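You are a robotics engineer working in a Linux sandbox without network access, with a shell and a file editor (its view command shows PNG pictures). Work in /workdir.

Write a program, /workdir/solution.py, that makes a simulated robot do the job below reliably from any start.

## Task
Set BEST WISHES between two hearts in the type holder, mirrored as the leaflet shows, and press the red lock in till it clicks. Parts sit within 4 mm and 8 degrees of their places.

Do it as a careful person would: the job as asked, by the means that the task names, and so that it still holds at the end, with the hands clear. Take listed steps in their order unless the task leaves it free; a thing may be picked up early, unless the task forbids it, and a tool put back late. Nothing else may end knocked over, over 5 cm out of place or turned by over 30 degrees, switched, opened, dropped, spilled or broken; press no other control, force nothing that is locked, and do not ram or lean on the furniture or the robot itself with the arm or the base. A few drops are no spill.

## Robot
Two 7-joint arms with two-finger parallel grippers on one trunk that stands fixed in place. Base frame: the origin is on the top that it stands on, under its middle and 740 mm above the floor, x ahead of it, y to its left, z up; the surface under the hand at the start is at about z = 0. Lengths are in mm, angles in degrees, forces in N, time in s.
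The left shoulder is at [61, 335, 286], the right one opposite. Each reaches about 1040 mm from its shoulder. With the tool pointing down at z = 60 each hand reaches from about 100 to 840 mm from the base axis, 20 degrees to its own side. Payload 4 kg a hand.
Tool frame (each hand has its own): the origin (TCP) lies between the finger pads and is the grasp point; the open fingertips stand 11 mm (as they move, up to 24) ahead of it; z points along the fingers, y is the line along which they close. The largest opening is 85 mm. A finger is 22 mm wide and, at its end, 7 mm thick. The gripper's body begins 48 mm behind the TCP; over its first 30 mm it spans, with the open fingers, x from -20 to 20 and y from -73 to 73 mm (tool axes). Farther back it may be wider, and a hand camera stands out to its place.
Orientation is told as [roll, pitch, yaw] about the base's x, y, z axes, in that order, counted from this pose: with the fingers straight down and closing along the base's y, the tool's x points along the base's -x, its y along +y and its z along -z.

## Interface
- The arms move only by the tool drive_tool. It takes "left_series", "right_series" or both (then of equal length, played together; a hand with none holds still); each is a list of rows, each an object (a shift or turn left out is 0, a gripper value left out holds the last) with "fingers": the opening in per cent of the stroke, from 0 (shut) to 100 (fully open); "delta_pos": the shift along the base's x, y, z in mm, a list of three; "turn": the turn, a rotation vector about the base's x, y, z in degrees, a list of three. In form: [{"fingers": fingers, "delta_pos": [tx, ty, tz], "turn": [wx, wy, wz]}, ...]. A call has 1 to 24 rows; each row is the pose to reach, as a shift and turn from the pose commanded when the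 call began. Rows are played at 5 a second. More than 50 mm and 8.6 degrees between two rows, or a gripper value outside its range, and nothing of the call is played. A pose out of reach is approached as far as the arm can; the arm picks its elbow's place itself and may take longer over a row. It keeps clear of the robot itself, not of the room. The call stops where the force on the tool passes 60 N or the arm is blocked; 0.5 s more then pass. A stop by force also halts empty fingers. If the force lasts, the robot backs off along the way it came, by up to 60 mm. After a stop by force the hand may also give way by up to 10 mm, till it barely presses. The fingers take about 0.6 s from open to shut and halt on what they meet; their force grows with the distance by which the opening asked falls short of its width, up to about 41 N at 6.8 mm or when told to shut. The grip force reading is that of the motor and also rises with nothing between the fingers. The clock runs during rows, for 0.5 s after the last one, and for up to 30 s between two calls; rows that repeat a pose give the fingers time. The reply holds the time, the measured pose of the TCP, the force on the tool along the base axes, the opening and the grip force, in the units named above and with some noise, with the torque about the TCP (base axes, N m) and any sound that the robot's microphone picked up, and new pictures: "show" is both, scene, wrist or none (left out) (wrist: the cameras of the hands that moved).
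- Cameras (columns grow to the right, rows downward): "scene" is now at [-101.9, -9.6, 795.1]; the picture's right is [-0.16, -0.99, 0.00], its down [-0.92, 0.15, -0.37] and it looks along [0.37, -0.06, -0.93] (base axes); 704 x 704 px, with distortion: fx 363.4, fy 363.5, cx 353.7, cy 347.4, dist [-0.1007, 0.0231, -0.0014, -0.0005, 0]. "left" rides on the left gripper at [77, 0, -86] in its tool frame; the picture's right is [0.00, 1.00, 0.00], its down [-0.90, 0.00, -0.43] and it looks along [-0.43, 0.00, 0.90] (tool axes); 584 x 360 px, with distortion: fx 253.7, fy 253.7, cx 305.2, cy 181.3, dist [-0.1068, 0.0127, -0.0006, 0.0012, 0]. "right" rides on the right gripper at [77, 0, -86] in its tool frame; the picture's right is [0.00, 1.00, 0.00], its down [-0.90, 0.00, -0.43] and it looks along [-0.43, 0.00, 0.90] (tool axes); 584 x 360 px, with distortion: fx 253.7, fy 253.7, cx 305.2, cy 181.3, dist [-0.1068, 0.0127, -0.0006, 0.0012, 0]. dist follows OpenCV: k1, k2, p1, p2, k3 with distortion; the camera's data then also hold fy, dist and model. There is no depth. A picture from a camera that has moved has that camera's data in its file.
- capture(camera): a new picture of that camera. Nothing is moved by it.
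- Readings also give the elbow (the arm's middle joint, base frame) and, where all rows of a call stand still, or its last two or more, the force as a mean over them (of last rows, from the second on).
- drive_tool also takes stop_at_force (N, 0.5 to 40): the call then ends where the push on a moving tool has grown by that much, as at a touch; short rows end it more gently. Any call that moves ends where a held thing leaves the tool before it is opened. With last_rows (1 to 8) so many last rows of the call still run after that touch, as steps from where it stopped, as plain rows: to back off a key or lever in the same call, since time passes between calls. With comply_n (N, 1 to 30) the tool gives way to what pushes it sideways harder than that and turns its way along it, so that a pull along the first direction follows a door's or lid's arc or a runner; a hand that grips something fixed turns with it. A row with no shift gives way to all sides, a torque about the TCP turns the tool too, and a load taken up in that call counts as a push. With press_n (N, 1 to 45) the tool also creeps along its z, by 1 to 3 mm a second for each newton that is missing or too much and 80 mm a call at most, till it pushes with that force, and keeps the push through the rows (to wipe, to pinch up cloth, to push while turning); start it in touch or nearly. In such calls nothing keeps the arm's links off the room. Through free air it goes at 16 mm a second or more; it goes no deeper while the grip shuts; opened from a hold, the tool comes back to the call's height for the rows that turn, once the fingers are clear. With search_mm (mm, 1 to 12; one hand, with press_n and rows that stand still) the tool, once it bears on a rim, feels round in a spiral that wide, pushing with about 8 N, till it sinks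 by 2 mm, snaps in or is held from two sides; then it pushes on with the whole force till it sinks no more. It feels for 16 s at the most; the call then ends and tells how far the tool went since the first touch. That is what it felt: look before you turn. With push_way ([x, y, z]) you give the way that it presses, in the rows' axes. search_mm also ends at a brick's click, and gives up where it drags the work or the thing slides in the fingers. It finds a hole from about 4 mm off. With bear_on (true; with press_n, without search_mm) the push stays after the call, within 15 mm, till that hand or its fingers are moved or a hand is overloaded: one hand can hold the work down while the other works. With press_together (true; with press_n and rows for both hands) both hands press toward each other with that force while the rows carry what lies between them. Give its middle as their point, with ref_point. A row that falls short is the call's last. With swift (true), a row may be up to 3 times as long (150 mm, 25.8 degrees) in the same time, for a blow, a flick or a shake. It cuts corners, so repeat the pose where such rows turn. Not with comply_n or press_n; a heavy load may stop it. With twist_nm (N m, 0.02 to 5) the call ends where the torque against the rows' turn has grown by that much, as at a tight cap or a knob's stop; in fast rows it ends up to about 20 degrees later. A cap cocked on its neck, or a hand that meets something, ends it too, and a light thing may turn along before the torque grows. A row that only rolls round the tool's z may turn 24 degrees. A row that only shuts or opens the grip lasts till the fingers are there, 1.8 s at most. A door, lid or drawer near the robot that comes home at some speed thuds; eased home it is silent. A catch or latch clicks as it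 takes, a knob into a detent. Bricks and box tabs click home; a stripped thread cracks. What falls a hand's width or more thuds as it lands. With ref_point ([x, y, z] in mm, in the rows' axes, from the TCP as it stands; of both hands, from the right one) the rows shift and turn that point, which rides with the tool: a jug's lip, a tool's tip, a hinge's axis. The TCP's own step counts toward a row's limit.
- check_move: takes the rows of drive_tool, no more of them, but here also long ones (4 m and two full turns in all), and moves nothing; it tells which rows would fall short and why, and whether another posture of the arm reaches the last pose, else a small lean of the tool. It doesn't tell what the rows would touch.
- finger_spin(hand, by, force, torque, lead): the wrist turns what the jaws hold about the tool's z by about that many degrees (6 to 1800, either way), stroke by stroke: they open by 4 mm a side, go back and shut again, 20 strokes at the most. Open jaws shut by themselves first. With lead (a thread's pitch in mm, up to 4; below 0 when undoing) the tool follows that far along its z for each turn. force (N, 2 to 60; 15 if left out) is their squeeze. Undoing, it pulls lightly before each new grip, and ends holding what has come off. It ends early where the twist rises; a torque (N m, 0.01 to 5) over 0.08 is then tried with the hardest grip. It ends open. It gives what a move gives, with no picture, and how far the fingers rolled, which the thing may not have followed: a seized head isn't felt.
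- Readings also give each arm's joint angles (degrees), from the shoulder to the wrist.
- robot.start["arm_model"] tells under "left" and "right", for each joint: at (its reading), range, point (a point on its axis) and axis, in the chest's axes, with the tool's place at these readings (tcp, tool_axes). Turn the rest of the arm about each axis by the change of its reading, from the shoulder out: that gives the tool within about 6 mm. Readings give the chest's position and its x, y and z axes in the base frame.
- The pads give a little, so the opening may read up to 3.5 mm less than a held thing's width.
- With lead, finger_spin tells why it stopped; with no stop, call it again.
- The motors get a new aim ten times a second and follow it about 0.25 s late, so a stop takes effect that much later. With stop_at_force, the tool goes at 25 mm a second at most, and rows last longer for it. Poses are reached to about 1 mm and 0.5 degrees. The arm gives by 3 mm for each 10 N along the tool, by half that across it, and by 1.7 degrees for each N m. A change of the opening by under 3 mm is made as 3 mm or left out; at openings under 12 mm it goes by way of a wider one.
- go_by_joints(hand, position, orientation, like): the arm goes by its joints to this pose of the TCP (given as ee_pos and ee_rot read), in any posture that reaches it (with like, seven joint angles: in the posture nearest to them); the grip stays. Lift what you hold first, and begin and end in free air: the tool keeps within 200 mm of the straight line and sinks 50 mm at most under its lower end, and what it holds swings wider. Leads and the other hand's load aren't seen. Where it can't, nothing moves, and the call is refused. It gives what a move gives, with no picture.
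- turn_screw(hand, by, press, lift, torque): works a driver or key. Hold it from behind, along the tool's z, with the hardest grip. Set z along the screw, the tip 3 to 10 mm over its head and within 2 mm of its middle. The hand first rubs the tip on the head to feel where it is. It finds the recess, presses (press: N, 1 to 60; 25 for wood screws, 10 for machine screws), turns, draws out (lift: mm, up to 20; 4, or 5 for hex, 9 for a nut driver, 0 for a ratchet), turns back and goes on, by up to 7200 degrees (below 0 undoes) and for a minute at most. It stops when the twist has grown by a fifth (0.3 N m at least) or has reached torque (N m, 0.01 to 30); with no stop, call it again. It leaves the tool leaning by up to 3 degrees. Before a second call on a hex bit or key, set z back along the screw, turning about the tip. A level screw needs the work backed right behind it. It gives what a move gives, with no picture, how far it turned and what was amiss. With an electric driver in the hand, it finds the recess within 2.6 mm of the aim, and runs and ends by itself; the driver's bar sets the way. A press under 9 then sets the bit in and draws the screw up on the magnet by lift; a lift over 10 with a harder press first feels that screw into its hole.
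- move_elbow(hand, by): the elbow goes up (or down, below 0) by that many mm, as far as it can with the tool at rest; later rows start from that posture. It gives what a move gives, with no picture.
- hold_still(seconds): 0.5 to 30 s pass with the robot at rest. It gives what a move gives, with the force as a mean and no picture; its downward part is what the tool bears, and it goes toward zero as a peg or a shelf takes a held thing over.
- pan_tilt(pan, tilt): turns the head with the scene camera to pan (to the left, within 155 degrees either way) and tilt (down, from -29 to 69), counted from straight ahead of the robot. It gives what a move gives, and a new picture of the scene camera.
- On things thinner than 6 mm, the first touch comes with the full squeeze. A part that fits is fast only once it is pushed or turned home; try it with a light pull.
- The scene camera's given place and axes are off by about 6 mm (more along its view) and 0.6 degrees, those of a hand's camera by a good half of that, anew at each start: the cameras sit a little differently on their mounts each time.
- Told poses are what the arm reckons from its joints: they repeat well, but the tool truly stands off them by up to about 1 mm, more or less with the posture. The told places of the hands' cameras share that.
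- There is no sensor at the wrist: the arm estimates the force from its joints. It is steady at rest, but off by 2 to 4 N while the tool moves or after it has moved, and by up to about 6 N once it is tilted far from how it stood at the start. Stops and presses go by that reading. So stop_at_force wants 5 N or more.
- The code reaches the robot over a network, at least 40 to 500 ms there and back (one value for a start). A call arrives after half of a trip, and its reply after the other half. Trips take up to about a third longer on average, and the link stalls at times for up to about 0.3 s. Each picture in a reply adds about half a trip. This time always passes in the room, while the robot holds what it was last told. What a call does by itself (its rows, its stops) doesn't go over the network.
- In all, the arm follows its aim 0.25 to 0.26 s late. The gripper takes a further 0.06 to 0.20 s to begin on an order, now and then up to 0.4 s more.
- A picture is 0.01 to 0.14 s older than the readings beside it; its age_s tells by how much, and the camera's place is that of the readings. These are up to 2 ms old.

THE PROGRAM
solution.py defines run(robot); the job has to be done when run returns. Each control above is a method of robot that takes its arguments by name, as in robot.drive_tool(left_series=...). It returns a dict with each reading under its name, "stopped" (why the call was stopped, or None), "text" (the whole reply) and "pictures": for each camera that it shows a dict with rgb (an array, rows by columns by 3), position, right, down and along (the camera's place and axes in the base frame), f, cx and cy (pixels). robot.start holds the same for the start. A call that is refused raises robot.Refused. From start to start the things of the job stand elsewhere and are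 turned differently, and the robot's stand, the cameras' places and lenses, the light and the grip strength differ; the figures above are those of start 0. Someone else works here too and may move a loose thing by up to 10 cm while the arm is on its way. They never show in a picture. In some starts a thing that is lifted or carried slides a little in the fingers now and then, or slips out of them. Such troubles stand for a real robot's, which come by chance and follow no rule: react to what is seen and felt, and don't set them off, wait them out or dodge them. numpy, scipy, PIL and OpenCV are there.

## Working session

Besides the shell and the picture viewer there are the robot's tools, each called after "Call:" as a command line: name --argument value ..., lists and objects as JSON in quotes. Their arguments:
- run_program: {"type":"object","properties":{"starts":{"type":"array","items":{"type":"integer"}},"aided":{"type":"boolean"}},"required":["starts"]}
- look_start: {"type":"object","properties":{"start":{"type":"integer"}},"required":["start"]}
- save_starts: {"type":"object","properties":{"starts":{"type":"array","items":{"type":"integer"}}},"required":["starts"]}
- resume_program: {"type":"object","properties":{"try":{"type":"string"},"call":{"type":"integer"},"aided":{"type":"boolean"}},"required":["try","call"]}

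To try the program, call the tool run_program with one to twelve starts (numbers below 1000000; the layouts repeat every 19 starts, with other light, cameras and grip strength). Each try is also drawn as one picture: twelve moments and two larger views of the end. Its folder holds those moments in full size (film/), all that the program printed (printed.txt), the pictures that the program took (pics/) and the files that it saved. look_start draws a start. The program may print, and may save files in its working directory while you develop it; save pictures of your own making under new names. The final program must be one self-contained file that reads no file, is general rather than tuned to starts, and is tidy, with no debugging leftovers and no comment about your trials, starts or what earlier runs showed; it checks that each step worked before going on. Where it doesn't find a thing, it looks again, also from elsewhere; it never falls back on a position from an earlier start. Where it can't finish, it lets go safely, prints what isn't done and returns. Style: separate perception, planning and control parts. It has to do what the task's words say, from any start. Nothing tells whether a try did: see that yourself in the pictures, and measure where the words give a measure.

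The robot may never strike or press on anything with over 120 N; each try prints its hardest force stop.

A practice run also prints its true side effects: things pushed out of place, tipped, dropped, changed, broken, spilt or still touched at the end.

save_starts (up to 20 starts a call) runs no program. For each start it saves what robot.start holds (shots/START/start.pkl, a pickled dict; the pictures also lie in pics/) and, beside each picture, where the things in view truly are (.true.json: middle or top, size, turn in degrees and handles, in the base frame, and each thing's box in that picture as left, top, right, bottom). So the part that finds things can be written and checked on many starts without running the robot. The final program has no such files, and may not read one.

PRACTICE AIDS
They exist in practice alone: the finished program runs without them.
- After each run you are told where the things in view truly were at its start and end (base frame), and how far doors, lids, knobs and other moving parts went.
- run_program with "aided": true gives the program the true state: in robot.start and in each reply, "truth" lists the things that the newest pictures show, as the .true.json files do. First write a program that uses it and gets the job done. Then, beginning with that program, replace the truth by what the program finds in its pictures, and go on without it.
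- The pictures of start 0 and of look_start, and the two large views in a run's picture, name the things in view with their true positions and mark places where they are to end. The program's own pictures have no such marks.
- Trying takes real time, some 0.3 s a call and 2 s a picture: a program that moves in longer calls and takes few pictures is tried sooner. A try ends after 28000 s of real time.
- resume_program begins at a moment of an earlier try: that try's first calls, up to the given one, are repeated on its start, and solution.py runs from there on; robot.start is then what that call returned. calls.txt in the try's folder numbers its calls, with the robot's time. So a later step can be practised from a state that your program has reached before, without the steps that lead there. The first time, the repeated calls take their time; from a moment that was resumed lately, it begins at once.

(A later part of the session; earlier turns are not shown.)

View /workdir/tmp/l6.png

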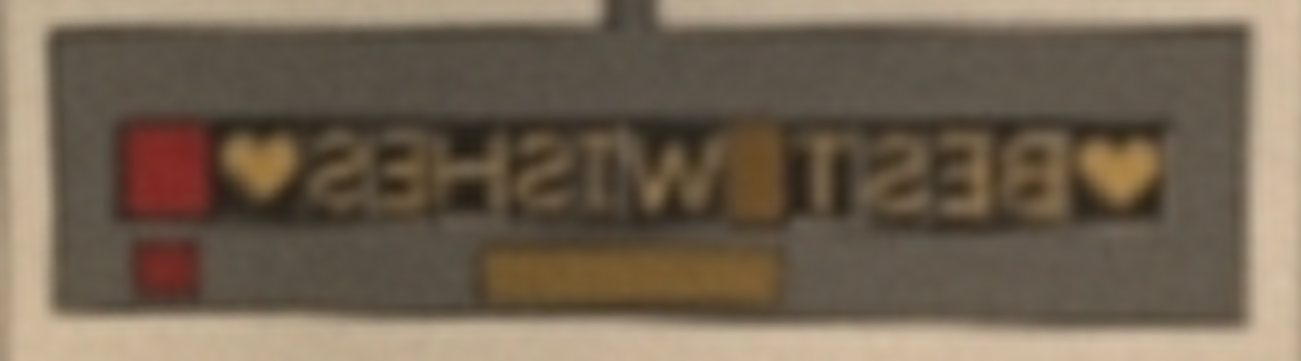

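```bash
cd /workdir; mkdir -p src; cat > src/a_shapes.py <<'E'
"""Set "heart BEST WISHES heart" in the type holder and press the spring lock home.

The file has five parts: geometry, the shapes of the things, perception, planning and control.
Lengths are in mm, angles in degrees, forces in N. Poses are 4 x 4 matrices in the base frame.

The holder's frame lies on the table under the middle of its slot, with y toward the handle.
A piece's frame lies in the middle of its foot, with y toward the top of its letter.
"""
import itertools
import math
from dataclasses import dataclass
from functools import lru_cache

import cv2
import numpy as np
from scipy.ndimage import map_coordinates
from scipy.optimize import least_squares
from scipy.spatial.transform import Rotation
from scipy.special import expit


# ======================================================================================
# Geometry
# ======================================================================================

def shift(x=0.0, y=0.0, z=0.0):
    pose = np.eye(4)
    pose[:3, 3] = x, y, z
    return pose


def turn(x=0.0, y=0.0, z=0.0):
    pose = np.eye(4)
    pose[:3, :3] = cv2.Rodrigues(np.radians([x, y, z]))[0]
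    return pose


def level(x, y, z, yaw):
    return shift(x, y, z) @ turn(z=yaw)


def twist(six):
    return shift(*six[:3]) @ turn(*six[3:])


def inverse(pose):
    return np.linalg.inv(pose)


def apply(pose, points):
    return np.asarray(points, float) @ pose[:3, :3].T + pose[:3, 3]


def yaw_of(pose):
    """The heading of a pose, taken from its y axis, so that it serves for the tool too."""
    return math.degrees(math.atan2(-pose[0, 1], pose[1, 1]))


def wrap(angle, period=360.0):
    return (angle + period / 2) % period - period / 2


def turn_between(start, end):
    """The rotation vector, about the base's axes, that takes one pose's axes to the other's."""
    return Rotation.from_matrix(end[:3, :3] @ start[:3, :3].T).as_rotvec(degrees=True)


def distance(a, b):
    return float(np.linalg.norm(a[:3, 3] - b[:3, 3]))


def angle(a, b):
    return float(np.linalg.norm(turn_between(a, b)))


def box(xs, ys, zs):
    return np.array(list(itertools.product(xs, ys, zs)), float)


def plane_grid(half_x, half_y, step):
    """Points of the plane z = 0 as rows by columns by 3, with the origin in the middle."""
    nx, ny = int(half_x / step), int(half_y / step)
    x, y = np.meshgrid(np.arange(-nx, nx + 1) * step, np.arange(-ny, ny + 1) * step)
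    return np.stack([x, y, np.zeros_like(x)], -1).astype(float)


# ======================================================================================
# The shapes of the things
# ======================================================================================

HEART, SPACE, LOCK = "heart", "word space", "lock"
LINE = (HEART, *"BEST", SPACE, *"WISHES", HEART, LOCK)      # from the holder's +x end on
WIDTH = {HEART: 19, SPACE: 11, LOCK: 20, "A": 17, "B": 14, "E": 12, "H": 16, "I": 9,
         "O": 18, "S": 13, "T": 15, "W": 21}
TWO_WAY = {SPACE, LOCK, "H", "I", "O", "S"}                 # the same after half a turn
BODY_DEPTH, BODY_HEIGHT, RELIEF_HEIGHT, STROKE = 21.0, 20.0, 22.25, 2.3
CAP_WIDTH, CAP_DEPTH, CAP_RADIUS, LOCK_HEIGHT = 18.0, 18.0, 2.5, 32.0

RIM_Z, FLOOR_Z, FELT_Z = 20.0, 12.0, 6.0
HOLDER_TOP = (-119.2, 119.2, -29.9, 29.9)                   # rectangles as x0, x1, y0, y1
SLOT = (-105.4, 105.4, -10.95, 10.95)
LABEL = (-30.1, 30.1, -27.05, -15.1)
RED_MARK = (-102.8, -88.55, -26.2, -15.05)
HANDLE = (-11.0, 11.0, 30.0, 106.0)
CASE = (-117.5, 117.5, -75.0, 75.0)
FELT = (-111.5, 111.5, -69.0, 69.0)
LEAFLET_HALF_WIDTH, LEAFLET_HEIGHT, LEAFLET_LEAN = 210.0, 265.0, 26.0

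STROKE_OF_JAWS, PAD_HALF_WIDTH, TIP_AHEAD = 85.0, 11.0, 23.5
POINT_DOWN = turn(y=180)


def arc(x, y, rx, ry, start, end):
    t = np.radians(np.linspace(start, end, 25))
    return list(zip(x + rx * np.cos(t), y + ry * np.sin(t)))


def letter_strokes(letter):
    """The middle lines of a letter's strokes, mirrored as they are on the type."""
    h = 6.75
    return {
        "A": [[(-6.5, -h), (0, h), (6.5, -h)], [(-4.5, -2.7), (4.5, -2.7)]],
        "B": [[(5, -h), (5, h), *arc(0, 3.51, 4.15, 3.24, 90, 270), (5, 0.27),
               *arc(0, -3.24, 5, 3.51, 90, 270), (5, -h)]],
        "E": [[(-4, h), (4, h), (4, -h), (-4, -h)], [(4, 0.27), (-2.75, 0.27)]],
        "H": [[(-6, h), (-6, -h)], [(6, h), (6, -h)], [(-6, 0), (6, 0)]],
        "I": [[(-2, h), (2, h)], [(0, h), (0, -h)], [(-2, -h), (2, -h)]],
        "O": [arc(0, 0, 7, h, 0, 360)],
        "S": [arc(0, h / 2, 4.5, h / 2, 153, -90) + arc(0, -h / 2, 4.5, h / 2, 90, 333)],
        "T": [[(-5.5, h), (5.5, h)], [(0, h), (0, -h)]],
        "W": [[(-8.5, h), (-4.4, -h), (0, 4.6), (4.4, -h), (8.5, h)]],
    }[letter]


def heart_outline():
    t = np.linspace(0, 2 * np.pi, 61)
    y = 13 * np.cos(t) - 5 * np.cos(2 * t) - 2 * np.cos(3 * t) - np.cos(4 * t)
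    return np.stack([8 * np.sin(t) ** 3, y / 2 + 1.3], -1)


def distance_to_lines(lines, points):
    starts = np.concatenate([np.array(line)[:-1] for line in lines])
    spans = np.concatenate([np.diff(line, axis=0) for line in lines])
    offsets = points[..., None, :2] - starts
    share = np.clip((offsets * spans).sum(-1) / ((spans ** 2).sum(-1) + 1e-12), 0, 1)
    return np.linalg.norm(offsets - share[..., None] * spans, axis=-1).min(-1)


def outside_rectangle(rectangle, points):
    """How far points lie outside a rectangle; below 0 inside it."""
    x0, x1, y0, y1 = rectangle
    x, y = points[..., 0], points[..., 1]
    return np.maximum(np.maximum(x0 - x, x - x1), np.maximum(y0 - y, y - y1))


def outside_relief(kind, points):
    """How far points of a type's face lie outside its bright relief; below 0 on it."""
    if kind != HEART:
        return distance_to_lines(letter_strokes(kind), points) - STROKE / 2
    outline = heart_outline().astype(np.float32)
    inside = [cv2.pointPolygonTest(outline, (x, y), True) for x, y, _ in points.reshape(-1, 3)]
    return -np.reshape(inside, points.shape[:-1])


def height_of(kind):
    return {SPACE: BODY_HEIGHT, LOCK: LOCK_HEIGHT}.get(kind, RELIEF_HEIGHT)


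def corners_of(kind):
    half = WIDTH[kind] / 2
    return box((-half, half), (-BODY_DEPTH / 2, BODY_DEPTH / 2), (0, height_of(kind)))


def gripper_boxes(opening):
    """Boxes in the tool's frame that cover the pads, the fingers and their links."""
    gap = opening / 2
    boxes = [box((-20, 20), (-75, 75), (-60, -32))]
    for side in (-1, 1):
        boxes.append(box((-11.5, 11.5), (side * gap, side * (gap + 8)), (-32, TIP_AHEAD + 1)))
        boxes.append(box((-11.5, 11.5), (side * gap, side * (gap + 17)), (-32, TIP_AHEAD - 6)))
        boxes.append(box((-20, 20), (side * gap, side * (gap + 50)), (-40, -12)))
    return boxes


@dataclass(eq=False)
class Piece:
    kind: str
    pose: np.ndarray
    score: float = 0.0


E
cat > src/b_perception.py <<'E'
# ======================================================================================
# Perception
# ======================================================================================

SURE = 0.9                  # the correlation from which a fitted shape counts as seen
ON_PLANE = (0, 1, 5)        # the freedoms of a thing that rests on something: x, y and yaw


def camera_pose(picture):
    u, _, vt = np.linalg.svd(np.array([picture[k] for k in ("right", "down", "along")], float).T)
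    pose = shift(*picture["position"])
    pose[:3, :3] = u @ vt
    return pose


class View:
    """A picture with its camera. mount is how the camera truly sits against its told pose."""

    def __init__(self, picture, mount=np.eye(4)):
        self.told = camera_pose(picture)
        self.pose = self.told @ mount
        self.focal = np.array([picture["f"], picture.get("fy", picture["f"])])
        self.middle = np.array([picture["cx"], picture["cy"]])
        self.dist = picture.get("dist", np.zeros(5))
        self.rgb = np.asarray(picture["rgb"], np.float32)
        red, green, blue = cv2.split(self.rgb)
        self.gold = green - blue
        self.chroma = np.dstack([red - green, green - blue]) / (red + green + blue + 40)[..., None]
        self.clear = np.zeros(self.gold.shape, np.uint8)
        self.clear[3:-3, 3:-3] = 1

    def project(self, points):
        local = (np.asarray(points, float) - self.pose[:3, 3]) @ self.pose[:3, :3]
        depth = np.maximum(local[..., 2], 0.4 * np.hypot(local[..., 0], local[..., 1]) + 1e-6)
        x, y = local[..., 0] / depth, local[..., 1] / depth
        k1, k2, p1, p2, k3 = self.dist
        r2 = x * x + y * y
        gain = 1 + r2 * (k1 + r2 * (k2 + r2 * k3))
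        bent = np.stack([x * gain + 2 * p1 * x * y + p2 * (r2 + 2 * x * x),
                         y * gain + p1 * (r2 + 2 * y * y) + 2 * p2 * x * y], -1)
        return bent * self.focal + self.middle

    def hide(self, corners):
        """Mark what a convex body covers in the picture."""
        halfway = (corners[:, None] + corners[None]).reshape(-1, 3) / 2
        hull = cv2.convexHull(np.round(self.project(halfway)).astype(np.int32))
        cv2.fillConvexPoly(self.clear, hull, 0)
        cv2.polylines(self.clear, [hull], True, 0, 7)

    def shows(self, points):
        return sample(self.clear, self.project(points)[None], cv2.INTER_NEAREST)[0] > 0


def sample(image, pixels, how=cv2.INTER_LINEAR):
    return cv2.remap(image, pixels.astype(np.float32), None, how, borderMode=cv2.BORDER_REPLICATE)


def sample_finely(image, pixels):
    return map_coordinates(image, [pixels[..., 1], pixels[..., 0]], float, order=1, mode="nearest")


def standardised(values):
    centred = values.ravel() - values.mean()
    return centred / (np.linalg.norm(centred) + 1e-9)


def varied(pose, freedoms, values):
    six = np.zeros(6)
    six[list(freedoms)] = values[:len(freedoms)]
    return pose @ twist(six)


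# ---- coarse search -------------------------------------------------------------------

def search(view, image, templates, centre, reach, step, yaws, least):
    """Look for level patterns in the plane through centre.

    Gives (score, name, pose) of each match that correlates by least or more, the best first.
    """
    grid = plane_grid(reach, reach, step)
    matches = []
    for yaw in yaws:
        frame = level(*centre, yaw)
        top_view = sample(image, view.project(apply(frame, grid)))
        for name, template in templates.items():
            scores = cv2.matchTemplate(top_view, template, cv2.TM_CCOEFF_NORMED)
            peaks = (scores >= least) & (scores < 0.999) & (scores == cv2.dilate(scores, np.ones((9, 9))))
            for row, column in zip(*np.nonzero(peaks)):
                point = grid[row + template.shape[0] // 2, column + template.shape[1] // 2]
                matches.append((float(scores[row, column]), name, frame @ shift(*point)))
    matches.sort(key=lambda match: -match[0])
    return [match for match in matches if view.shows([match[2][:3, 3]])[0]]


def painted(half_x, half_y, step, patches):
    """A template of chroma: coloured rectangles on the table's pink."""
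    grid = plane_grid(half_x, half_y, step)
    template = np.tile(np.float32([0.12, 0.01]), grid.shape[:2] + (1,))
    for rectangle, chroma in patches:
        cover = expit(-outside_rectangle(rectangle, grid) / (0.4 * step))[..., None]
        template += cover * (np.float32(chroma) - template)
    return template


def spot_holder(view, near, reach):
    """The holder's rough pose, or None."""
    template = painted(128, 38, 2.5, [(HOLDER_TOP, (-0.01, -0.02)), (LABEL, (0.06, 0.17)),
                                      (RED_MARK, (0.35, 0.0))])
    matches = search(view, view.chroma, {"holder": template}, (*near, RIM_Z), reach, 2.5,
                     range(0, 360, 3), 0.6)
    return matches[0][2] @ shift(z=-RIM_Z) if matches else None


def spot_cases(view, near, reach):
    """The rough poses of the type cases."""
    template = painted(128, 86, 4, [(CASE, (0.14, 0.14)), (FELT, (-0.06, 0.04))])
    cases = []
    for _, _, pose in search(view, view.chroma, {"case": template}, (*near, FELT_Z), reach, 4,
                             range(-180, 0, 4), 0.6):
        if all(distance(pose, case) > 130 for case in cases):
            cases.append(pose)
    return cases[:2]


def spot_leaflet(view, near, reach):
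    """The rough pose of the middle of the leaflet's foot, with y to its back, or None."""
    sheet = (-LEAFLET_HALF_WIDTH, LEAFLET_HALF_WIDTH, 0, 100)
    template = painted(LEAFLET_HALF_WIDTH + 70, 45, 4, [(sheet, (0.04, 0.06))])
    matches = search(view, view.chroma, {"leaflet": template}, (*near, 0), reach, 4,
                     range(-150, -29, 2), 0.55)
    return matches[0][2] if matches else None


# ---- the holder's edges --------------------------------------------------------------

@lru_cache(None)
def holder_edges():
    """Points on the edges of the holder's top, their directions, their outward normals and
    the way in which the colour changes outward."""
    rows = []
    for (x0, x1, y0, y1), colour, ends_only in (
            (HOLDER_TOP, (1, -1, 0), False), (LABEL, (-0.5, -0.5, 1), False),
            (RED_MARK, (-1, 1, 0), False), (SLOT, (0.33, 0.33, 0.33), True)):
        for y in np.arange(y0 + 1.5, y1 - 1, 1.0):
            rows += [[(x, y, RIM_Z), (0, 1, 0), (out, 0, 0), colour] for x, out in ((x0, -1), (x1, 1))]
        for x in () if ends_only else np.arange(x0 + 1.5, x1 - 1, 1.5):
            rows += [[(x, y, RIM_Z), (1, 0, 0), (0, out, 0), colour] for y, out in ((y0, -1), (y1, 1))]
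    return np.array(rows, float).transpose(1, 0, 2)


class EdgeMatch:
    """Where a view shows the holder's edges, within reach pixels of where a pose puts them."""

    def __init__(self, view, pose, reach):
        edges = holder_edges()
        points, directions, outward, colours = edges[:, view.shows(apply(pose, edges[0]))]
        self.view, self.expected = view, len(points)
        self.points, self.pixels, self.normals = points, np.zeros((0, 2)), np.zeros((0, 2))
        if not self.expected:
            return
        pixels = view.project(apply(pose, points))
        normals = (view.project(apply(pose, points + 0.1 * directions)) - pixels)[:, ::-1] * (1, -1)
        outward = view.project(apply(pose, points + 0.1 * outward)) - pixels
        normals *= (np.sign((normals * outward).sum(1)) / np.linalg.norm(normals, axis=1))[:, None]
        steps = np.arange(-reach - 1, reach + 1.01, 0.25)
        strips = sample(view.rgb, pixels[:, None] + steps[:, None] * normals[:, None], cv2.INTER_CUBIC)
        rise = ((strips[:, 8:] - strips[:, :-8]) * colours[:, None]).sum(2)
        peak = rise[:, 1:-1].argmax(1) + 1
        before, top, after = (rise[np.arange(len(peak)), peak + k] for k in (-1, 0, 1))
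        found = (top > 10) & (top > before) & (top > after)
        offsets = steps[peak + 4] + 0.125 * (before - after) / np.minimum(before - 2 * top + after, -1e-6)
        self.points, self.normals = points[found], normals[found]
        self.pixels = (pixels + offsets[:, None] * normals)[found]

    def errors(self, pose):
        return ((self.view.project(apply(pose, self.points)) - self.pixels) * self.normals).sum(1)

    def confirms(self, pose):
        """Whether most edges lie where the pose puts them, enough to fix it along the slot too."""
        good = np.abs(self.errors(pose)) < 1.0
        fixing = good & (np.abs(self.errors(pose @ shift(x=5))) > 1.5)
        return good.sum() > max(50, 0.55 * self.expected) and fixing.sum() >= 7


def fit_holder(view, guess, reaches=(6, 3, 2)):
    """The holder's exact pose near a guess, or None if its edges are not there."""
    pose = guess
    for reach in reaches:
        match = EdgeMatch(view, pose, reach)
        fit = least_squares(lambda v: np.r_[match.errors(varied(pose, ON_PLANE, v)), 0.02 * v],
                            np.zeros(3), loss="soft_l1", f_scale=0.3)
        pose = varied(pose, ON_PLANE, fit.x)
    return pose if match.confirms(pose) else None


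def fit_mount(views, guess):
    """Find how a hand's camera truly sits from several views of the resting holder.

    Gives the mount and the holder's pose, or None if the views do not agree.
    """
    def errors(values):
        for view in views:
            view.pose = view.told @ twist(values[3:])
        holder = varied(guess, ON_PLANE, values)
        return np.concatenate([match.errors(holder) for match in matches]
                              + [values[3:6] * 0.05, values[6:] * 0.5])

    values = np.zeros(9)
    for reach in (16, 10, 6, 3, 2):
        matches = [EdgeMatch(view, varied(guess, ON_PLANE, values), reach) for view in views]
        values = least_squares(errors, values, loss="soft_l1", f_scale=0.3).x
        errors(values)
    holder = varied(guess, ON_PLANE, values)
    return (twist(values[3:]), holder) if all(match.confirms(holder) for match in matches) else None


# ---- the pieces ----------------------------------------------------------------------

@lru_cache(None)
def top_pattern(kind, step):
    """Points of a piece's top and how far each lies outside the part that stands out in colour."""
    if kind in (SPACE, LOCK):
        x, y = (WIDTH[kind] / 2, BODY_DEPTH / 2) if kind == SPACE else (CAP_WIDTH / 2, CAP_DEPTH / 2)
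        grid = plane_grid(x + 3, y + 3, step)
        return grid, outside_rectangle((-x, x, -y, y), grid)
    grid = plane_grid(WIDTH[kind] / 2, BODY_DEPTH / 2 - 1, step)
    return grid, outside_relief(kind, grid)


def fit_pattern(view, pattern, pose, freedoms):
    """Fit a flat golden pattern to a view. Gives its pose and its correlation."""
    points, outside = pattern

    def errors(values):
        seen = sample_finely(view.gold, view.project(apply(varied(pose, freedoms, values), points)))
        model = expit((values[-2] - outside) / (0.35 * np.exp(values[-1])))
        return np.r_[standardised(seen) - standardised(model), 0.003 * values[:-2],
                     0.2 * values[-2], 0.05 * values[-1]]

    fit = least_squares(errors, np.zeros(len(freedoms) + 2), max_nfev=30, ftol=1e-4)
    return varied(pose, freedoms, fit.x), 1 - fit.cost


@lru_cache(None)
def cap_points():
    """Points on the rounded corners of the lock's cap."""
    x, y = CAP_WIDTH / 2 - CAP_RADIUS, CAP_DEPTH / 2 - CAP_RADIUS
    ways = box((0, 0.5, 1), (0, 0.5, 1), (0, 0.5, 1))[1:]
    ways *= CAP_RADIUS / np.linalg.norm(ways, axis=1)[:, None]
    centres = box((-x, x), (-y, y), (BODY_HEIGHT + CAP_RADIUS, LOCK_HEIGHT - CAP_RADIUS))
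    return np.concatenate([c + ways * s for c, s in zip(centres, box((-1, 1), (-1, 1), (-1, 1)))])


def outside_hull(corners, pixels):
    """How far pixels lie outside the convex hull of corners; below 0 inside it."""
    hull = corners[cv2.convexHull(corners.astype(np.float32), returnPoints=False)[:, 0]]
    normals = (np.roll(hull, -1, 0) - hull)[:, ::-1] * (1, -1)
    normals /= np.linalg.norm(normals, axis=1)[:, None] + 1e-12
    return (pixels @ normals.T - (hull * normals).sum(1)).max(-1)


def pixels_around(corners, margin):
    low, high = np.floor(corners.min(0) - margin), np.ceil(corners.max(0) + margin)
    pixels = np.mgrid[low[0]:high[0] + 1, low[1]:high[1] + 1].reshape(2, -1).T
    return pixels[outside_hull(corners, pixels) < margin]


def fit_cap(view, pose, freedoms):
    """Fit the outline of the lock's red cap to a view. Gives the lock's pose and the correlation."""
    def errors(values):
        outline = view.project(apply(varied(pose, freedoms, values), cap_points()))
        return np.r_[seen - standardised(expit(-outside_hull(outline, pixels) / 0.6)), 0.003 * values]

    for _ in range(2):
        pixels = pixels_around(view.project(apply(pose, cap_points())), 7)
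        seen = standardised(np.clip(sample_finely(view.chroma[..., 0], pixels), 0.16, 0.3))
        fit = least_squares(errors, np.zeros(len(freedoms)), max_nfev=20, ftol=1e-4)
        pose = varied(pose, freedoms, fit.x)
    return pose, 1 - fit.cost


def fit_piece(view, kind, guess, freedoms=ON_PLANE):
    if kind == LOCK:
        return Piece(kind, *fit_cap(view, guess, freedoms))
    top = shift(z=height_of(kind))
    pose, score = fit_pattern(view, top_pattern(kind, 0.4), guess @ top, freedoms)
    return Piece(kind, pose @ inverse(top), score)


def find_pieces(view, kinds, centre, reach):
    """The pieces of these kinds that stand upright on the level of centre, within reach of it."""
    fitted = []
    for height in {height_of(kind) for kind in kinds}:
        templates = {kind: expit(-top_pattern(kind, 0.8)[1] / 0.5).astype(np.float32)
                     for kind in kinds if height_of(kind) == height}
        image = view.chroma[..., 0].copy() if LOCK in templates else view.gold
        tried = {kind: [] for kind in templates}
        for _, kind, pose in search(view, image, templates, np.add(centre, (0, 0, height)), reach + 14,
                                    0.8, range(0, 360, 10), 0.7):
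            period = 180 if kind in TWO_WAY else 360
            if len(tried[kind]) < 10 and not any(
                    distance(pose, other) < 6 and abs(wrap(yaw_of(pose) - yaw_of(other), period)) < 35
                    for other in tried[kind]):
                tried[kind].append(pose)
                fitted.append(fit_piece(view, kind, pose @ shift(z=-height)))
    pieces = []
    for piece in sorted(fitted, key=lambda piece: -piece.score):
        if piece.score >= SURE and all(distance(piece.pose, other.pose) > 9 for other in pieces):
            pieces.append(piece)
    return pieces


E
cat > tmp/h.py <<'E'
import sys,glob,json,pickle,time,re
import numpy as np
np.set_printoptions(precision=2,suppress=True,linewidth=170)
exec(''.join(open(f).read() for f in sorted(glob.glob('/workdir/src/[a-d]_*.py'))))
def pic(f):
    if f.endswith('.pkl'): return list(pickle.load(open(f,'rb'))['pictures'].values())[0]
    p=json.load(open(f[:-4]+'.json')); p['rgb']=cv2.imread(f)[...,::-1]; return p
def P(p): return None if p is None else np.r_[p[:3,3],yaw_of(p)]
def grid(I,n):
    I=list(I)+[I[0]*0]*(-len(I)%n); return np.vstack([np.hstack(I[i:i+n]) for i in range(0,len(I),n)])
def save(f,a): cv2.imwrite(f,np.clip(a,0,255).astype('u1')[...,::-1])
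E
cat > tmp/t1.py <<'E'
from h import *
import h
_s=h.search; best=[]
def s2(*a):
    m=_s(*a); o=[]
    for x in m:
        if all(distance(x[2],y[2])>130 or (x[1]=='holder' and angle(x[2],y[2])>90) for y in o): o.append(x)
    best.append(np.array([x[0] for x in o[:3]])); return m
h.search=s2
for s in range(19):
    d=pickle.load(open(f'shots/{s}/start.pkl','rb')); v=View(d['pictures']['scene']); T={}
    for f in glob.glob(f'shots/{s}/pics/*.true.json'): T.update({t['name']:t for t in json.load(open(f))['things']})
    t0=time.time(); best.clear()
    H=spot_holder(v,(350,0),550); C=spot_cases(v,(350,0),700); L=spot_leaflet(v,(500,0),650)
    t=T['type holder']; Ht=level(*t['centre'][:2],0,t['yaw'])@shift(y=-38); t=T.get('leaflet')
    print(s,P(inverse(Ht)@H),len(C),t and L is not None and P(inverse(level(*t['centre'][:2],0,t['yaw'])@shift(y=-96.5))@L),*best,round(time.time()-t0,1))
E
python3 tmp/t1.py
cat > tmp/t2.py <<'E'
from h import *
D='runs/005_start16/'
for hand in('left','right'):
    vs=[View(pic(D+f'H{hand}{k}.pkl')) for k in (0,3,6)]
    t0=time.time(); g=spot_holder(vs[0],(240,40),250); print(P(g),time.time()-t0)
    for v,k in zip(vs,(0,3,6)):
        l=pickle.load(open(D+f'H{hand}{k}.pkl','rb'))['last']; T=level(*l[hand+'_ee_pos'],l[hand+'_ee_rot'][2])@POINT_DOWN
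        for b in gripper_boxes(85): v.hide(apply(T,b))
    m,H=fit_mount(vs,g); print(m[:3,3],turn_between(np.eye(4),m),P(H),time.time()-t0)
    for k in (2,3,6):
        v=View(pic(D+f'T{hand}{k}.pkl'),m); t0=time.time()
        ps=find_pieces(v,list(WIDTH),(364,344,6) if hand=='left' else (372,-278,6),125)
        print(round(time.time()-t0,1),' '.join(f'{p.kind}{P(p.pose)[[0,1,3]].round(1)}{p.score:.3f}' for p in sorted(ps,key=lambda p:p.kind)))
E
python3 tmp/t2.py
```

```text
0 [-5.  11.5  0.  -0. ] 2 [-7.22 15.26  0.    0.  ] [0.93] [0.83 0.73] [0.9  0.69] 5.5
1 [-3.39 15.19  0.   -0.  ] 2 [-0.66 19.48  0.    1.  ] [0.92] [0.84 0.72] [0.89 0.67] 4.8
2 [ 1.24 -3.89  0.    0.  ] 2 [-3.2  -3.54  0.   -0.  ] [0.96] [0.81 0.78 0.62] [0.92 0.58 0.55] 4.8
3 [13.03  7.34  0.    2.  ] 2 None [0.92] [0.85 0.72] [0.9  0.57 0.56] 4.3
4 [-10.42  -2.5    0.     1.  ] 2 [ 0.   9.5  0.  -0. ] [0.95] [0.82 0.73] [0.94 0.67 0.6 ] 4.8
5 [ -1.27 -12.7    0.    -1.  ] 2 None [0.93] [0.82 0.72 0.65] [0.92 0.6  0.59] 4.4
6 [-2.27  9.07  0.   -0.  ] 2 [-8.  -5.5  0.  -0. ] [0.96] [0.81 0.74 0.6 ] [0.91 0.62 0.58] 4.8
7 [-4.11  5.85  0.   -1.  ] 2 [ 4.82 12.75  0.    1.  ] [0.94] [0.84 0.76] [0.91 0.65 0.65] 5.7
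8 [ 8.75 -1.96  0.   -2.  ] 2 None [0.95] [0.8  0.76 0.62] [0.76 0.63 0.62] 5.0
9 [10.04 11.82  0.   -1.  ] 2 [-10.75  13.08   0.    -1.  ] [0.95] [0.85 0.76] [0.91 0.57 0.56] 5.0
10 [-9.79  6.05  0.    1.  ] 2 None [0.96] [0.83 0.75] [0.95 0.67 0.58] 4.6
11 [-4.52 -4.42  0.   -1.  ] 2 [ 8.36 -1.39  0.    1.  ] [0.95] [0.84 0.73] [0.88 0.64 0.59] 5.3
12 [-9.28  5.14  0.   -1.  ] 2 None [0.96] [0.85 0.74] [0.93 0.59 0.58] 5.7
13 [-13.97   4.96   0.     1.  ] 2 None [0.93] [0.84 0.7  0.63] [0.91 0.66 0.59] 4.9
14 [-7.16 -6.47  0.   -1.  ] 2 None [0.95] [0.84 0.76 0.7 ] [0.95 0.67 0.61] 5.5
15 [-5.63 -4.23  0.    1.  ] 2 None [0.94] [0.81 0.76 0.66] [0.95 0.63 0.58] 5.0
16 [  7.74 -11.73   0.     1.  ] 2 [  7.41 -15.51   0.     0.  ] [0.94] [0.82 0.74 0.62] [0.91 0.56] 4.3
17 [-5.36 -0.08  0.    0.  ] 2 [ 5.   -5.45  0.   -0.  ] [0.95] [0.83 0.77 0.64] [0.93 0.62 0.58] 3.9
18 [-2.48 -6.11  0.   -2.  ] 2 [29.62 -7.06  0.   -0.  ] [0.95] [0.83 0.75] [0.83 0.58 0.56] 4.6
[234.75  44.73   0.   -87.  ] 0.7735779285430908
[ 1.21 -0.54  4.59] [-0.37 -0.45  0.35] [236.34  41.61   0.   -88.65] 0.9420807361602783
2.8 A[378.6 380.9 -56.4]0.986 B[325.8 352.1 -65.6]0.974 E[403.4 335.1 -58.5]0.982 S[353.7 426.7 123.9]0.982 S[350.6 306.5 124.8]0.975 heart[375.6 260.6 -61. ]0.991
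2.6 A[378.4 380.7 -56. ]0.977 B[325.7 351.9 -65.1]0.971 E[403.2 334.9 -58.4]0.980 S[350.5 306.2 -55.6]0.977 S[353.6 426.5 -56.8]0.958 heart[375.6 260.4 -58.4]0.932 word space[301.3 397.2 -58.8]0.988
2.6 A[378.1 380.9 -56.6]0.981 B[325.4 352.3 -65.3]0.986 E[403.1 335.2 -58.1]0.964 S[350.3 306.5 -55.6]0.984 S[353.2 426.7 -56.1]0.972 heart[375.  260.7 -61.6]0.992 word space[300.5 397.3 121.5]0.989
[240.13  37.5    0.   -87.  ] 0.7012357711791992
[ 1.14 -1.85 -5.86] [0.35 0.3  0.13] [236.27  42.07   0.   -87.83] 0.8440356254577637
2.7 E[ 401.9 -304.1  -90.8]0.976 H[ 342.5 -251.4   87.1]0.958 I[ 341.4 -355.4   89.3]0.963 O[ 341.9 -303.4   73.9]0.974 S[ 343.1 -199.3   87.3]0.956 T[ 402.5 -252.1  -92.9]0.979 heart[ 402.9 -199.9  -87.6]0.993 lock[ 401.6 -354.8   87.4]0.987
2.5 E[ 401.8 -303.9  -90.5]0.964 H[ 342.4 -251.3   87.6]0.984 I[ 341.2 -355.    88.7]0.947 O[ 341.8 -303.2 -103.9]0.972 S[ 342.9 -199.3   86.2]0.970 T[ 402.4 -251.9  -92.1]0.985 heart[ 402.9 -200.   -89.5]0.943
2.8 E[ 401.7 -303.8  -89.9]0.977 H[ 342.4 -251.3   87.4]0.988 I[ 341.3 -355.1  -90.8]0.973 O[ 341.9 -303.2   77.9]0.985 S[ 343.  -199.3   86.3]0.982 T[ 402.3 -252.   -92.8]0.981 heart[ 402.9 -200.   -87.5]0.992
```

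```bash
cd /workdir; cat > src/c_planning.py <<'E'
# ======================================================================================
# Planning
# ======================================================================================

SIDES = {"left": 1, "right": -1}
GRIP_DEPTH = 9.5            # how far the pads reach down a piece's body
CLEAR_Z = 42.0              # a carried piece's foot passes over all others at this height
OPEN_TO_PICK, OPEN_TO_LEAVE = 36.0, 30.0
TIP_IN = 10.0               # how far a piece leans as its foot enters the slot


def place_of(index):
    """A piece's place in the holder's frame: the line is spread evenly over the slot."""
    widths = [WIDTH[kind] for kind in LINE]
    if LINE[index] == LOCK:
        return shift(SLOT[0] + widths[index] / 2 + 1.2, 0, FLOOR_Z)
    gap = (SLOT[1] - SLOT[0] - sum(widths) - 1.5) / (len(LINE) - 1)
    return shift(SLOT[1] - sum(widths[:index]) - widths[index] / 2 - gap * (index + 1), 0, FLOOR_Z)


def line_box(count):
    """The corners, in the holder's frame, of a box around the first pieces of the line."""
    end = place_of(count - 1)[0, 3] - WIDTH[LINE[count - 1]] / 2
    return box((end, SLOT[1]), SLOT[2:], (RIM_Z, FLOOR_Z + RELIEF_HEIGHT))


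def grip_on(kind, way):
    """The tool's pose in a piece's frame, turned by way (0 or 180).

    The pads are wider than a piece, so they end just short of the face that meets its neighbour.
    """
    return level(WIDTH[kind] / 2 - 1.0 - PAD_HALF_WIDTH, 0, BODY_HEIGHT - GRIP_DEPTH + TIP_AHEAD,
                 way) @ POINT_DOWN


def entry_of(index):
    """Where a piece enters the slot, with some room to its neighbour."""
    return place_of(index) @ shift(x=-2.5)


def way_into_slot(index, side):
    """The poses of a piece, in the holder's frame, from just over the rim down to its place.

    The slot has less play than the arm, so the piece leans: one edge of its foot dips in well
    clear of the wall, goes over to that wall, and the piece rights itself along it.
    """
    place = place_of(index)
    x = (place if LINE[index] == LOCK else entry_of(index))[0, 3]

    def on_edge(from_wall, depth, lean):
        return (shift(x, side * (SLOT[3] - from_wall), RIM_Z - depth) @ turn(x=-side * lean)
                @ shift(y=-side * BODY_DEPTH / 2))

    return [on_edge(1.6, -2, TIP_IN / 2), on_edge(1.6, -2, TIP_IN), on_edge(1.6, 0, TIP_IN),
            on_edge(1.6, 2, TIP_IN), on_edge(0.8, 2, TIP_IN), on_edge(0.0, 2, TIP_IN),
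            on_edge(-0.2, 2, TIP_IN * 0.65), on_edge(-0.3, 2, TIP_IN * 0.3), on_edge(-0.3, 2.5, 0),
            shift(x, 0, FLOOR_Z + 3), shift(x, 0, FLOOR_Z + 1.2), place @ shift(z=1.2),
            place @ shift(z=1.2), place @ shift(z=-0.3)]


def wrist_winding(side, shoulder, pose):
    """The tool's yaw, not wrapped, at which the wrist is least wound, and how far it is wound."""
    x, y = pose[:2, 3] - shoulder
    slack = SIDES[side] * 170 + math.degrees(math.atan2(y, x))
    wound = wrap(yaw_of(pose) - slack)
    return slack + wound, abs(wound)


def room_to_leaflet(tool, leaflet):
    """How far the hand and its camera stay from the leaflet."""
    if leaflet is None:
        return math.inf
    balls = np.array([(0, 0, 5, 35), (0, 0, -55, 70), (77, 0, -86, 35), (0, 0, -150, 80)], float)
    x, off, up = apply(inverse(leaflet @ turn(x=-LEAFLET_LEAN)) @ tool, balls[:, :3]).T
    beside = np.maximum(np.abs(x) - LEAFLET_HALF_WIDTH, 0)
    above = np.maximum(up - LEAFLET_HEIGHT / math.cos(math.radians(LEAFLET_LEAN)), 0)
    return float((np.sqrt(beside ** 2 + above ** 2 + np.minimum(off, 0) ** 2) - balls[:, 3]).min())


def looking_at(point, yaw, height):
    """A pose of the tool at this height from which its camera sees a point clear of the fingers."""
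    return level(point[0], point[1], height, yaw) @ shift(x=55 - 0.2 * height) @ POINT_DOWN


def straight_way(start, end, yaw_change, pace):
    """Poses on a straight line, eased at both ends, at most pace mm apart."""
    lean = turn_between(turn(z=yaw_change) @ start, end)
    steps = max(2, math.ceil(1.5 * max(distance(start, end) / pace,
                                       (abs(yaw_change) + np.linalg.norm(lean)) / 8.4)))
    poses = []
    for t in np.arange(1, steps + 1) / steps:
        share = t * t * (3 - 2 * t)
        pose = turn(z=(share - 1) * yaw_change) @ turn(*(share * lean)) @ turn(z=yaw_change) @ start
        pose[:3, 3] = start[:3, 3] + share * (end[:3, 3] - start[:3, 3])
        poses.append(pose)
    return poses


E
cat > src/d_control.py <<'E'
# ======================================================================================
# Control
# ======================================================================================

ROWS_PER_CALL = 24


class Trouble(Exception):
    """A step did not work out."""


class Arm:
    """One arm with its gripper and its camera."""

    def __init__(self, robot, side):
        self.robot, self.side = robot, side
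        self.shoulder = np.array(robot.start["arm_model"][side]["point"][0][:2])
        self.mount = np.eye(4)
        self.read(robot.start)
        self.aim, self.yaw = self.pose, yaw_of(self.pose)
        self.rest = level(300, SIDES[side] * 470, 200, SIDES[side] * 110) @ POINT_DOWN

    def read(self, reply):
        self.reply = reply
        self.pose = shift(*reply[self.side + "_ee_pos"])
        self.pose[:3, :3] = Rotation.from_euler("xyz", reply[self.side + "_ee_rot"], degrees=True).as_matrix()
        self.pose = self.pose @ POINT_DOWN
        self.width = reply[self.side + "_width"]
        self.force = np.array(reply[self.side + "_contact_force"])

    def set_aim(self, pose):
        self.yaw += wrap(yaw_of(pose) - yaw_of(self.aim))
        self.aim = pose

    def follow(self, poses, opening=None, **options):
        """Play poses as rows. Tells whether all of them were played."""
        fingers = {} if opening is None else {"fingers": 100 * opening / STROKE_OF_JAWS}
        for first in range(0, len(poses), ROWS_PER_CALL):
            part = poses[first:first + ROWS_PER_CALL]
            rows = [{"delta_pos": (pose[:3, 3] - self.aim[:3, 3]).tolist(),
                     "turn": turn_between(self.aim, pose).tolist(), **fingers} for pose in part]
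            self.read(self.robot.drive_tool(**{self.side + "_series": rows}, **options))
            if self.reply["stopped"]:
                reached = int(np.argmin([distance(p, self.pose) + angle(p, self.pose) for p in part]))
                part = part[:reached] + [self.pose]
            for pose in part:
                self.set_aim(pose)
            if self.reply["stopped"]:
                return False
        return True

    def move(self, pose, opening=None, pace=40.0):
        """Go straight to a pose through free air and come to rest there."""
        change = wrap(yaw_of(pose) - self.yaw)
        if abs(change) > 20 or distance(self.aim, pose) > 60:
            change = wrist_winding(self.side, self.shoulder, pose)[0] - self.yaw
        played = self.follow(straight_way(self.aim, pose, change, pace) + [pose] * 2, opening)
        if not played or distance(self.pose, pose) > 3 or angle(self.pose, pose) > 2:
            self.set_aim(self.pose)
            raise Trouble(f"the {self.side} hand did not get where it was sent")
        self.aim = shift(*0.2 * (self.pose[:3, 3] - self.aim[:3, 3])) @ self.aim

    def rise_to(self, height):
        if self.aim[2, 3] < height - 1:
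            self.move(shift(z=height - self.aim[2, 3]) @ self.aim, pace=20)

    def set_jaws(self, opening):
        self.follow([self.aim] * 4, opening)

    def go_to_rest(self):
        if distance(self.aim, self.rest) > 10:
            self.rise_to(100)
            self.move(self.rest, OPEN_TO_PICK, pace=48)

    def look(self):
        view = View(self.robot.capture(camera=self.side)["pictures"][self.side], self.mount)
        for corners in gripper_boxes(self.width):
            view.hide(apply(self.pose, corners))
        return view


class Job:
    def __init__(self, robot):
        self.robot = robot
        self.arms = [Arm(robot, side) for side in SIDES]
        self.holder = self.leaflet = None
        self.stock = []
        self.count = 0

    def scene(self):
        return View(self.robot.capture(camera="scene")["pictures"]["scene"])

    def take_turn(self, arm):
        for other in self.arms:
            if other is not arm:
                other.go_to_rest()
        return arm

    def nearest_arm(self, pose):
        return min(self.arms, key=lambda arm: np.linalg.norm(arm.shoulder - pose[:2, 3]))

    def calibrate(self, arm):
        for _ in range(4):
            poses = [self.holder @ level(x, y, z, yaw) @ POINT_DOWN
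                     for x, y, z, yaw in ((0, 30, 110, 90), (-40, 0, 75, 0), (40, 0, 75, 180), (0, -35, 80, -90))]
            poses.sort(key=lambda pose: SIDES[arm.side] * wrist_winding(arm.side, arm.shoulder, pose)[0])
            views = []
            for pose in poses:
                arm.move(pose, OPEN_TO_PICK)
                views.append(arm.look())
            guess = spot_holder(max(views, key=lambda v: v.pose[2, 3]), self.holder[:2, 3], 260)
            fit = guess is not None and fit_mount(views, guess)
            if fit:
                arm.mount, self.holder = fit
                return
            arm.go_to_rest()
            self.holder = spot_holder(self.scene(), (350, 0), 550)
        raise Trouble("calibration")

    def survey(self, case):
        arm = self.take_turn(self.nearest_arm(case))
        arm.move(looking_at(case[:2, 3], yaw_of(case) - 90, 125), OPEN_TO_PICK)
        pieces = find_pieces(arm.look(), list(WIDTH), case[:3, 3], 125)
        for piece in pieces:
            if piece.kind in TWO_WAY:
                period = 90 if piece.kind == LOCK else 180
                off = yaw_of(piece.pose) - yaw_of(case)
                piece.pose = piece.pose @ turn(z=wrap(off, period) - off)
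        self.stock += pieces

    def see_holder(self, arm, piece=None):
        view = arm.look()
        if piece is not None:
            view.hide(apply(piece.pose, corners_of(piece.kind)))
        if self.count:
            view.hide(apply(self.holder, line_box(self.count)))
        holder = fit_holder(view, self.holder)
        if holder is None:
            raise Trouble("holder lost")
        self.holder = holder
        return view

    def set_piece(self, index):
        kind = LINE[index]
        piece = next(p for p in self.stock if p.kind == kind)
        self.stock.remove(piece)
        arm = self.take_turn(self.nearest_arm(piece.pose))

        def cost(way):
            ends = [pose @ grip_on(kind, way) for pose in (piece.pose, self.holder @ place_of(index))]
            return max(wrist_winding(arm.side, arm.shoulder, pose)[1] for pose in ends)
        grip = grip_on(kind, min((0, 180), key=cost))
        arm.move(shift(z=CLEAR_Z - FELT_Z) @ piece.pose @ grip, OPEN_TO_PICK)
        piece = fit_piece(arm.look(), kind, piece.pose)
        if piece.score < SURE:
            raise Trouble("piece lost")
        arm.move(piece.pose @ grip, pace=10)
        arm.set_jaws(0)
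        piece = fit_piece(arm.look(), kind, piece.pose)
        held = inverse(arm.pose) @ piece.pose
        arm.move(shift(z=CLEAR_Z - FELT_Z) @ arm.aim, pace=15)
        for z in (CLEAR_Z, RIM_Z + 4):
            arm.move(self.holder @ entry_of(index) @ shift(z=z - FLOOR_Z) @ grip, pace=30 if z == CLEAR_Z else 8)
            view = self.see_holder(arm, Piece(kind, arm.pose @ held))
            seen = fit_piece(view, kind, arm.pose @ held)
        held = shift(*(inverse(arm.pose) @ seen.pose)[:3, 3] - inverse(grip)[:3, 3]) @ inverse(grip)
        way = [self.holder @ pose @ inverse(held) for pose in way_into_slot(index, 1 if index % 2 else -1)]
        arm.follow(way, stop_at_force=14)
        arm.set_jaws(OPEN_TO_LEAVE)
        arm.rise_to(75)
        self.count += 1
        fit_piece(self.see_holder(arm), kind, self.holder @ place_of(index))
        if kind == LOCK:
            top = self.holder @ place_of(index) @ level(0, 0, LOCK_HEIGHT + TIP_AHEAD, yaw_of(grip)) @ POINT_DOWN
            arm.move(shift(z=15) @ top)
            arm.set_jaws(0)
            arm.follow(straight_way(arm.aim, shift(z=-3) @ top, 0, 2), stop_at_force=6)
            for n in (15, 30, 45):
                arm.follow([arm.aim] * 8, press_n=n)
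            arm.set_aim(arm.pose)
            arm.rise_to(100)

    def do(self):
        for arm in self.arms:
            arm.go_to_rest()
        scene = self.scene()
        self.holder = spot_holder(scene, (350, 0), 550)
        self.leaflet = spot_leaflet(scene, (500, 0), 650)
        cases = spot_cases(scene, (350, 0), 700)
        for arm in self.arms[::-1]:
            self.calibrate(self.take_turn(arm))
            for case in cases:
                if self.nearest_arm(case) is arm:
                    self.survey(case)
        for index in range(len(LINE)):
            self.set_piece(index)
        for arm in self.arms:
            arm.go_to_rest()


def run(robot):
    Job(robot).do()
E
cat > src/z_dev.py <<'E'


# ---- dev logging (not part of the final file)
import sys, traceback
np.set_printoptions(precision=2, suppress=True, linewidth=200)
_log = open("log.txt", "w")
_J = [None]; _truth = [None]
def L(*a): print(*a, file=_log, flush=True)
def _P(p): return None if p is None else np.r_[p[:3, 3], yaw_of(p)]
def _who():
    f = sys._getframe(2); n = []
    while f and len(n) < 3:
        if f.f_code.co_name not in ("w", "<lambda>", "<listcomp>", "<genexpr>"): n.append(f.f_code.co_name)
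        f = f.f_back
    return "<".join(n)
def _wrap(owner, name, after):
    g = owner[name] if isinstance(owner, dict) else getattr(owner, name)
    def w(*a, **k):
        r = g(*a, **k); after(r, *a, **k); return r
    if isinstance(owner, dict): owner[name] = w
    else: setattr(owner, name, w)
_STD = ("time", "left_", "right_", "chest", "head", "left joints", "right joints")
def _f(r, arm, poses, opening=None, **o):
    extra = [l for l in arm.reply["text"].split("\n") if not l.startswith(_STD)]
    L(f"{arm.reply['time']:6.1f}", arm.side[0], _who(), len(poses), _P(arm.pose), "err", arm.pose[:3, 3] - poses[-1][:3, 3], "F", arm.force, "w", arm.width,
      "j", np.round(arm.reply[arm.side + "_joint angles"]).astype(int), o or "", extra or "")
_wrap(Arm, "follow", _f)
_wrap(Job, "__init__", lambda r, j, robot: _J.__setitem__(0, j))
_wrap(globals(), "fit_holder", lambda r, v, g, *a, **k: L("   holder", _P(r), None if r is None else _P(inverse(g) @ r)))
_wrap(globals(), "fit_mount", lambda r, v, g: L("   mount", r and (r[0][:3, 3], turn_between(np.eye(4), r[0]), _P(r[1]))))
_wrap(globals(), "spot_holder", lambda r, *a: L("   spot", _P(r)))
_wrap(globals(), "find_pieces", lambda r, *a: L("   found", [(p.kind, _P(p.pose).round(0).tolist(), round(float(p.score), 3)) for p in r]))
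def _fp(r, v, kind, g, *a, **k):
    who = _who()
    if "find_" not in who:
        d = inverse(g) @ r.pose
        L("   piece", who.split("<")[0], kind, round(r.score, 3), "d", d[:3, 3], turn_between(np.eye(4), d), "inH", _P(inverse(_J[0].holder) @ r.pose))
_wrap(globals(), "fit_piece", _fp)
def _ti(self, *a): L("TROUBLE", *a); print("TROUBLE", _J[0].count, *a)
Trouble.__init__ = _ti
_run = run
def run(robot):
    try: _run(robot)
    except Exception: traceback.print_exc(file=sys.stdout, limit=-3)
    T = robot.capture(camera="scene").get("truth")
    if T:
        H = [t for t in T if t["name"] == "type holder"][0]
        H = level(*H["centre"][:2], 0, H["yaw"]) @ shift(y=-38)
        for t in T: L("truth", t["name"], _P(inverse(H) @ level(*t["centre"], t["yaw"])), t["tilt"], t["foot_top_z"])
E
cat > b.sh <<'E'
cd /workdir; cat src/[a-d]_*.py > solution.py; [ "$1" = final ] || cat src/z_dev.py $1 >> solution.py; python3 -c "import solution"
E
sh b.sh
```

```text
(no output)
```

Call:
run_program --starts '[1]' --aided true

```text
start 1: the program ran to its end; ended at 112 s after 43 calls; force stops 0; side effects: none; picture: runs/007_start1/film.png
truly, at the start (base frame, mm): type holder middle [412.0, -74.0, 11.0], turned -99.0 degrees; heart type middle [403.0, -318.0, 18.0], turned -94.0 degrees; letter b type middle [210.0, 236.0, 18.0], turned -98.0 degrees; letter e type middle [391.0, -421.0, 18.0], turned -97.0 degrees; letter s type middle [207.0, 184.0, 18.0], turned -89.0 degrees; letter t type middle [397.0, -369.0, 18.0], turned -99.0 degrees; word space middle [214.0, 288.0, 16.0], turned -91.0 degrees; letter w type middle [263.0, 128.0, 18.0], turned -98.0 degrees; letter i type middle [325.0, -466.0, 18.0], turned -97.0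 degrees; letter s type middle [274.0, 284.0, 18.0], turned -89.0 degrees; letter h type middle [337.0, -362.0, 18.0], turned -99.0 degrees; letter e type middle [267.0, 180.0, 18.0], turned -91.0 degrees; letter s type middle [343.0, -311.0, 18.0], turned -101.0 degrees; heart type middle [203.0, 133.0, 18.0], turned -94.0 degrees; spring lock middle [384.0, -473.0, 22.0], turned -97.0 degrees; leaflet middle [645.0, 14.0, 133.0], turned -91.0 degrees
truly, at the end (base frame, mm): type holder middle [411.0, -74.0, 11.0], turned -99.0 degrees; heart type middle [359.0, -163.0, 24.0], turned -99.0 degrees; letter b type middle [210.0, 236.0, 18.0], turned -98.0 degrees; letter e type middle [391.0, -421.0, 18.0], turned -97.0 degrees; letter s type middle [207.0, 184.0, 18.0], turned -89.0 degrees; letter t type middle [397.0, -369.0, 18.0], turned -99.0 degrees; word space middle [214.0, 288.0, 16.0], turned -91.0 degrees; letter w type middle [263.0, 128.0, 18.0], turned -98.0 degrees; letter i type middle [325.0, -466.0, 18.0], turned -97.0 degrees; letter s type middle [274.0, 284.0, 18.0], turned -89.0 degrees; letter h type middle [337.0, -362.0, 18.0], turned -99.0 degrees; letter e type middle [267.0, 180.0, 18.0], turned -91.0 degrees; letter s type middle [343.0, -311.0, 18.0], turned -101.0 degrees; heart type middle [203.0, 133.0, 18.0], turned -94.0 degrees; spring lock middle [384.0, -473.0, 22.0], turned -97.0 degrees; letter a type middle [270.0, 232.0, 18.0], turned -89.0 degrees
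TROUBLE 1 the left hand did not get where it was sent
Traceback (most recent call last):
  File "solution.py", line 797, in do
    self.set_piece(index)
    ~~~~~~~~~~~~~~^^^^^^^
  File "solution.py", line 754, in set_piece
    arm.move(shift(z=CLEAR_Z - FELT_Z) @ piece.pose @ grip, OPEN_TO_PICK)
    ~~~~~~~~^^^^^^^^^^^^^^^^^^^^^^^^^^^^^^^^^^^^^^^^^^^^^^^^^^^^^^^^^^^^^
  File "solution.py", line 661, in move
    raise Trouble(f"the {self.side} hand did not get where it was sent")
<run_path>.Trouble: the left hand did not get where it was sent
```

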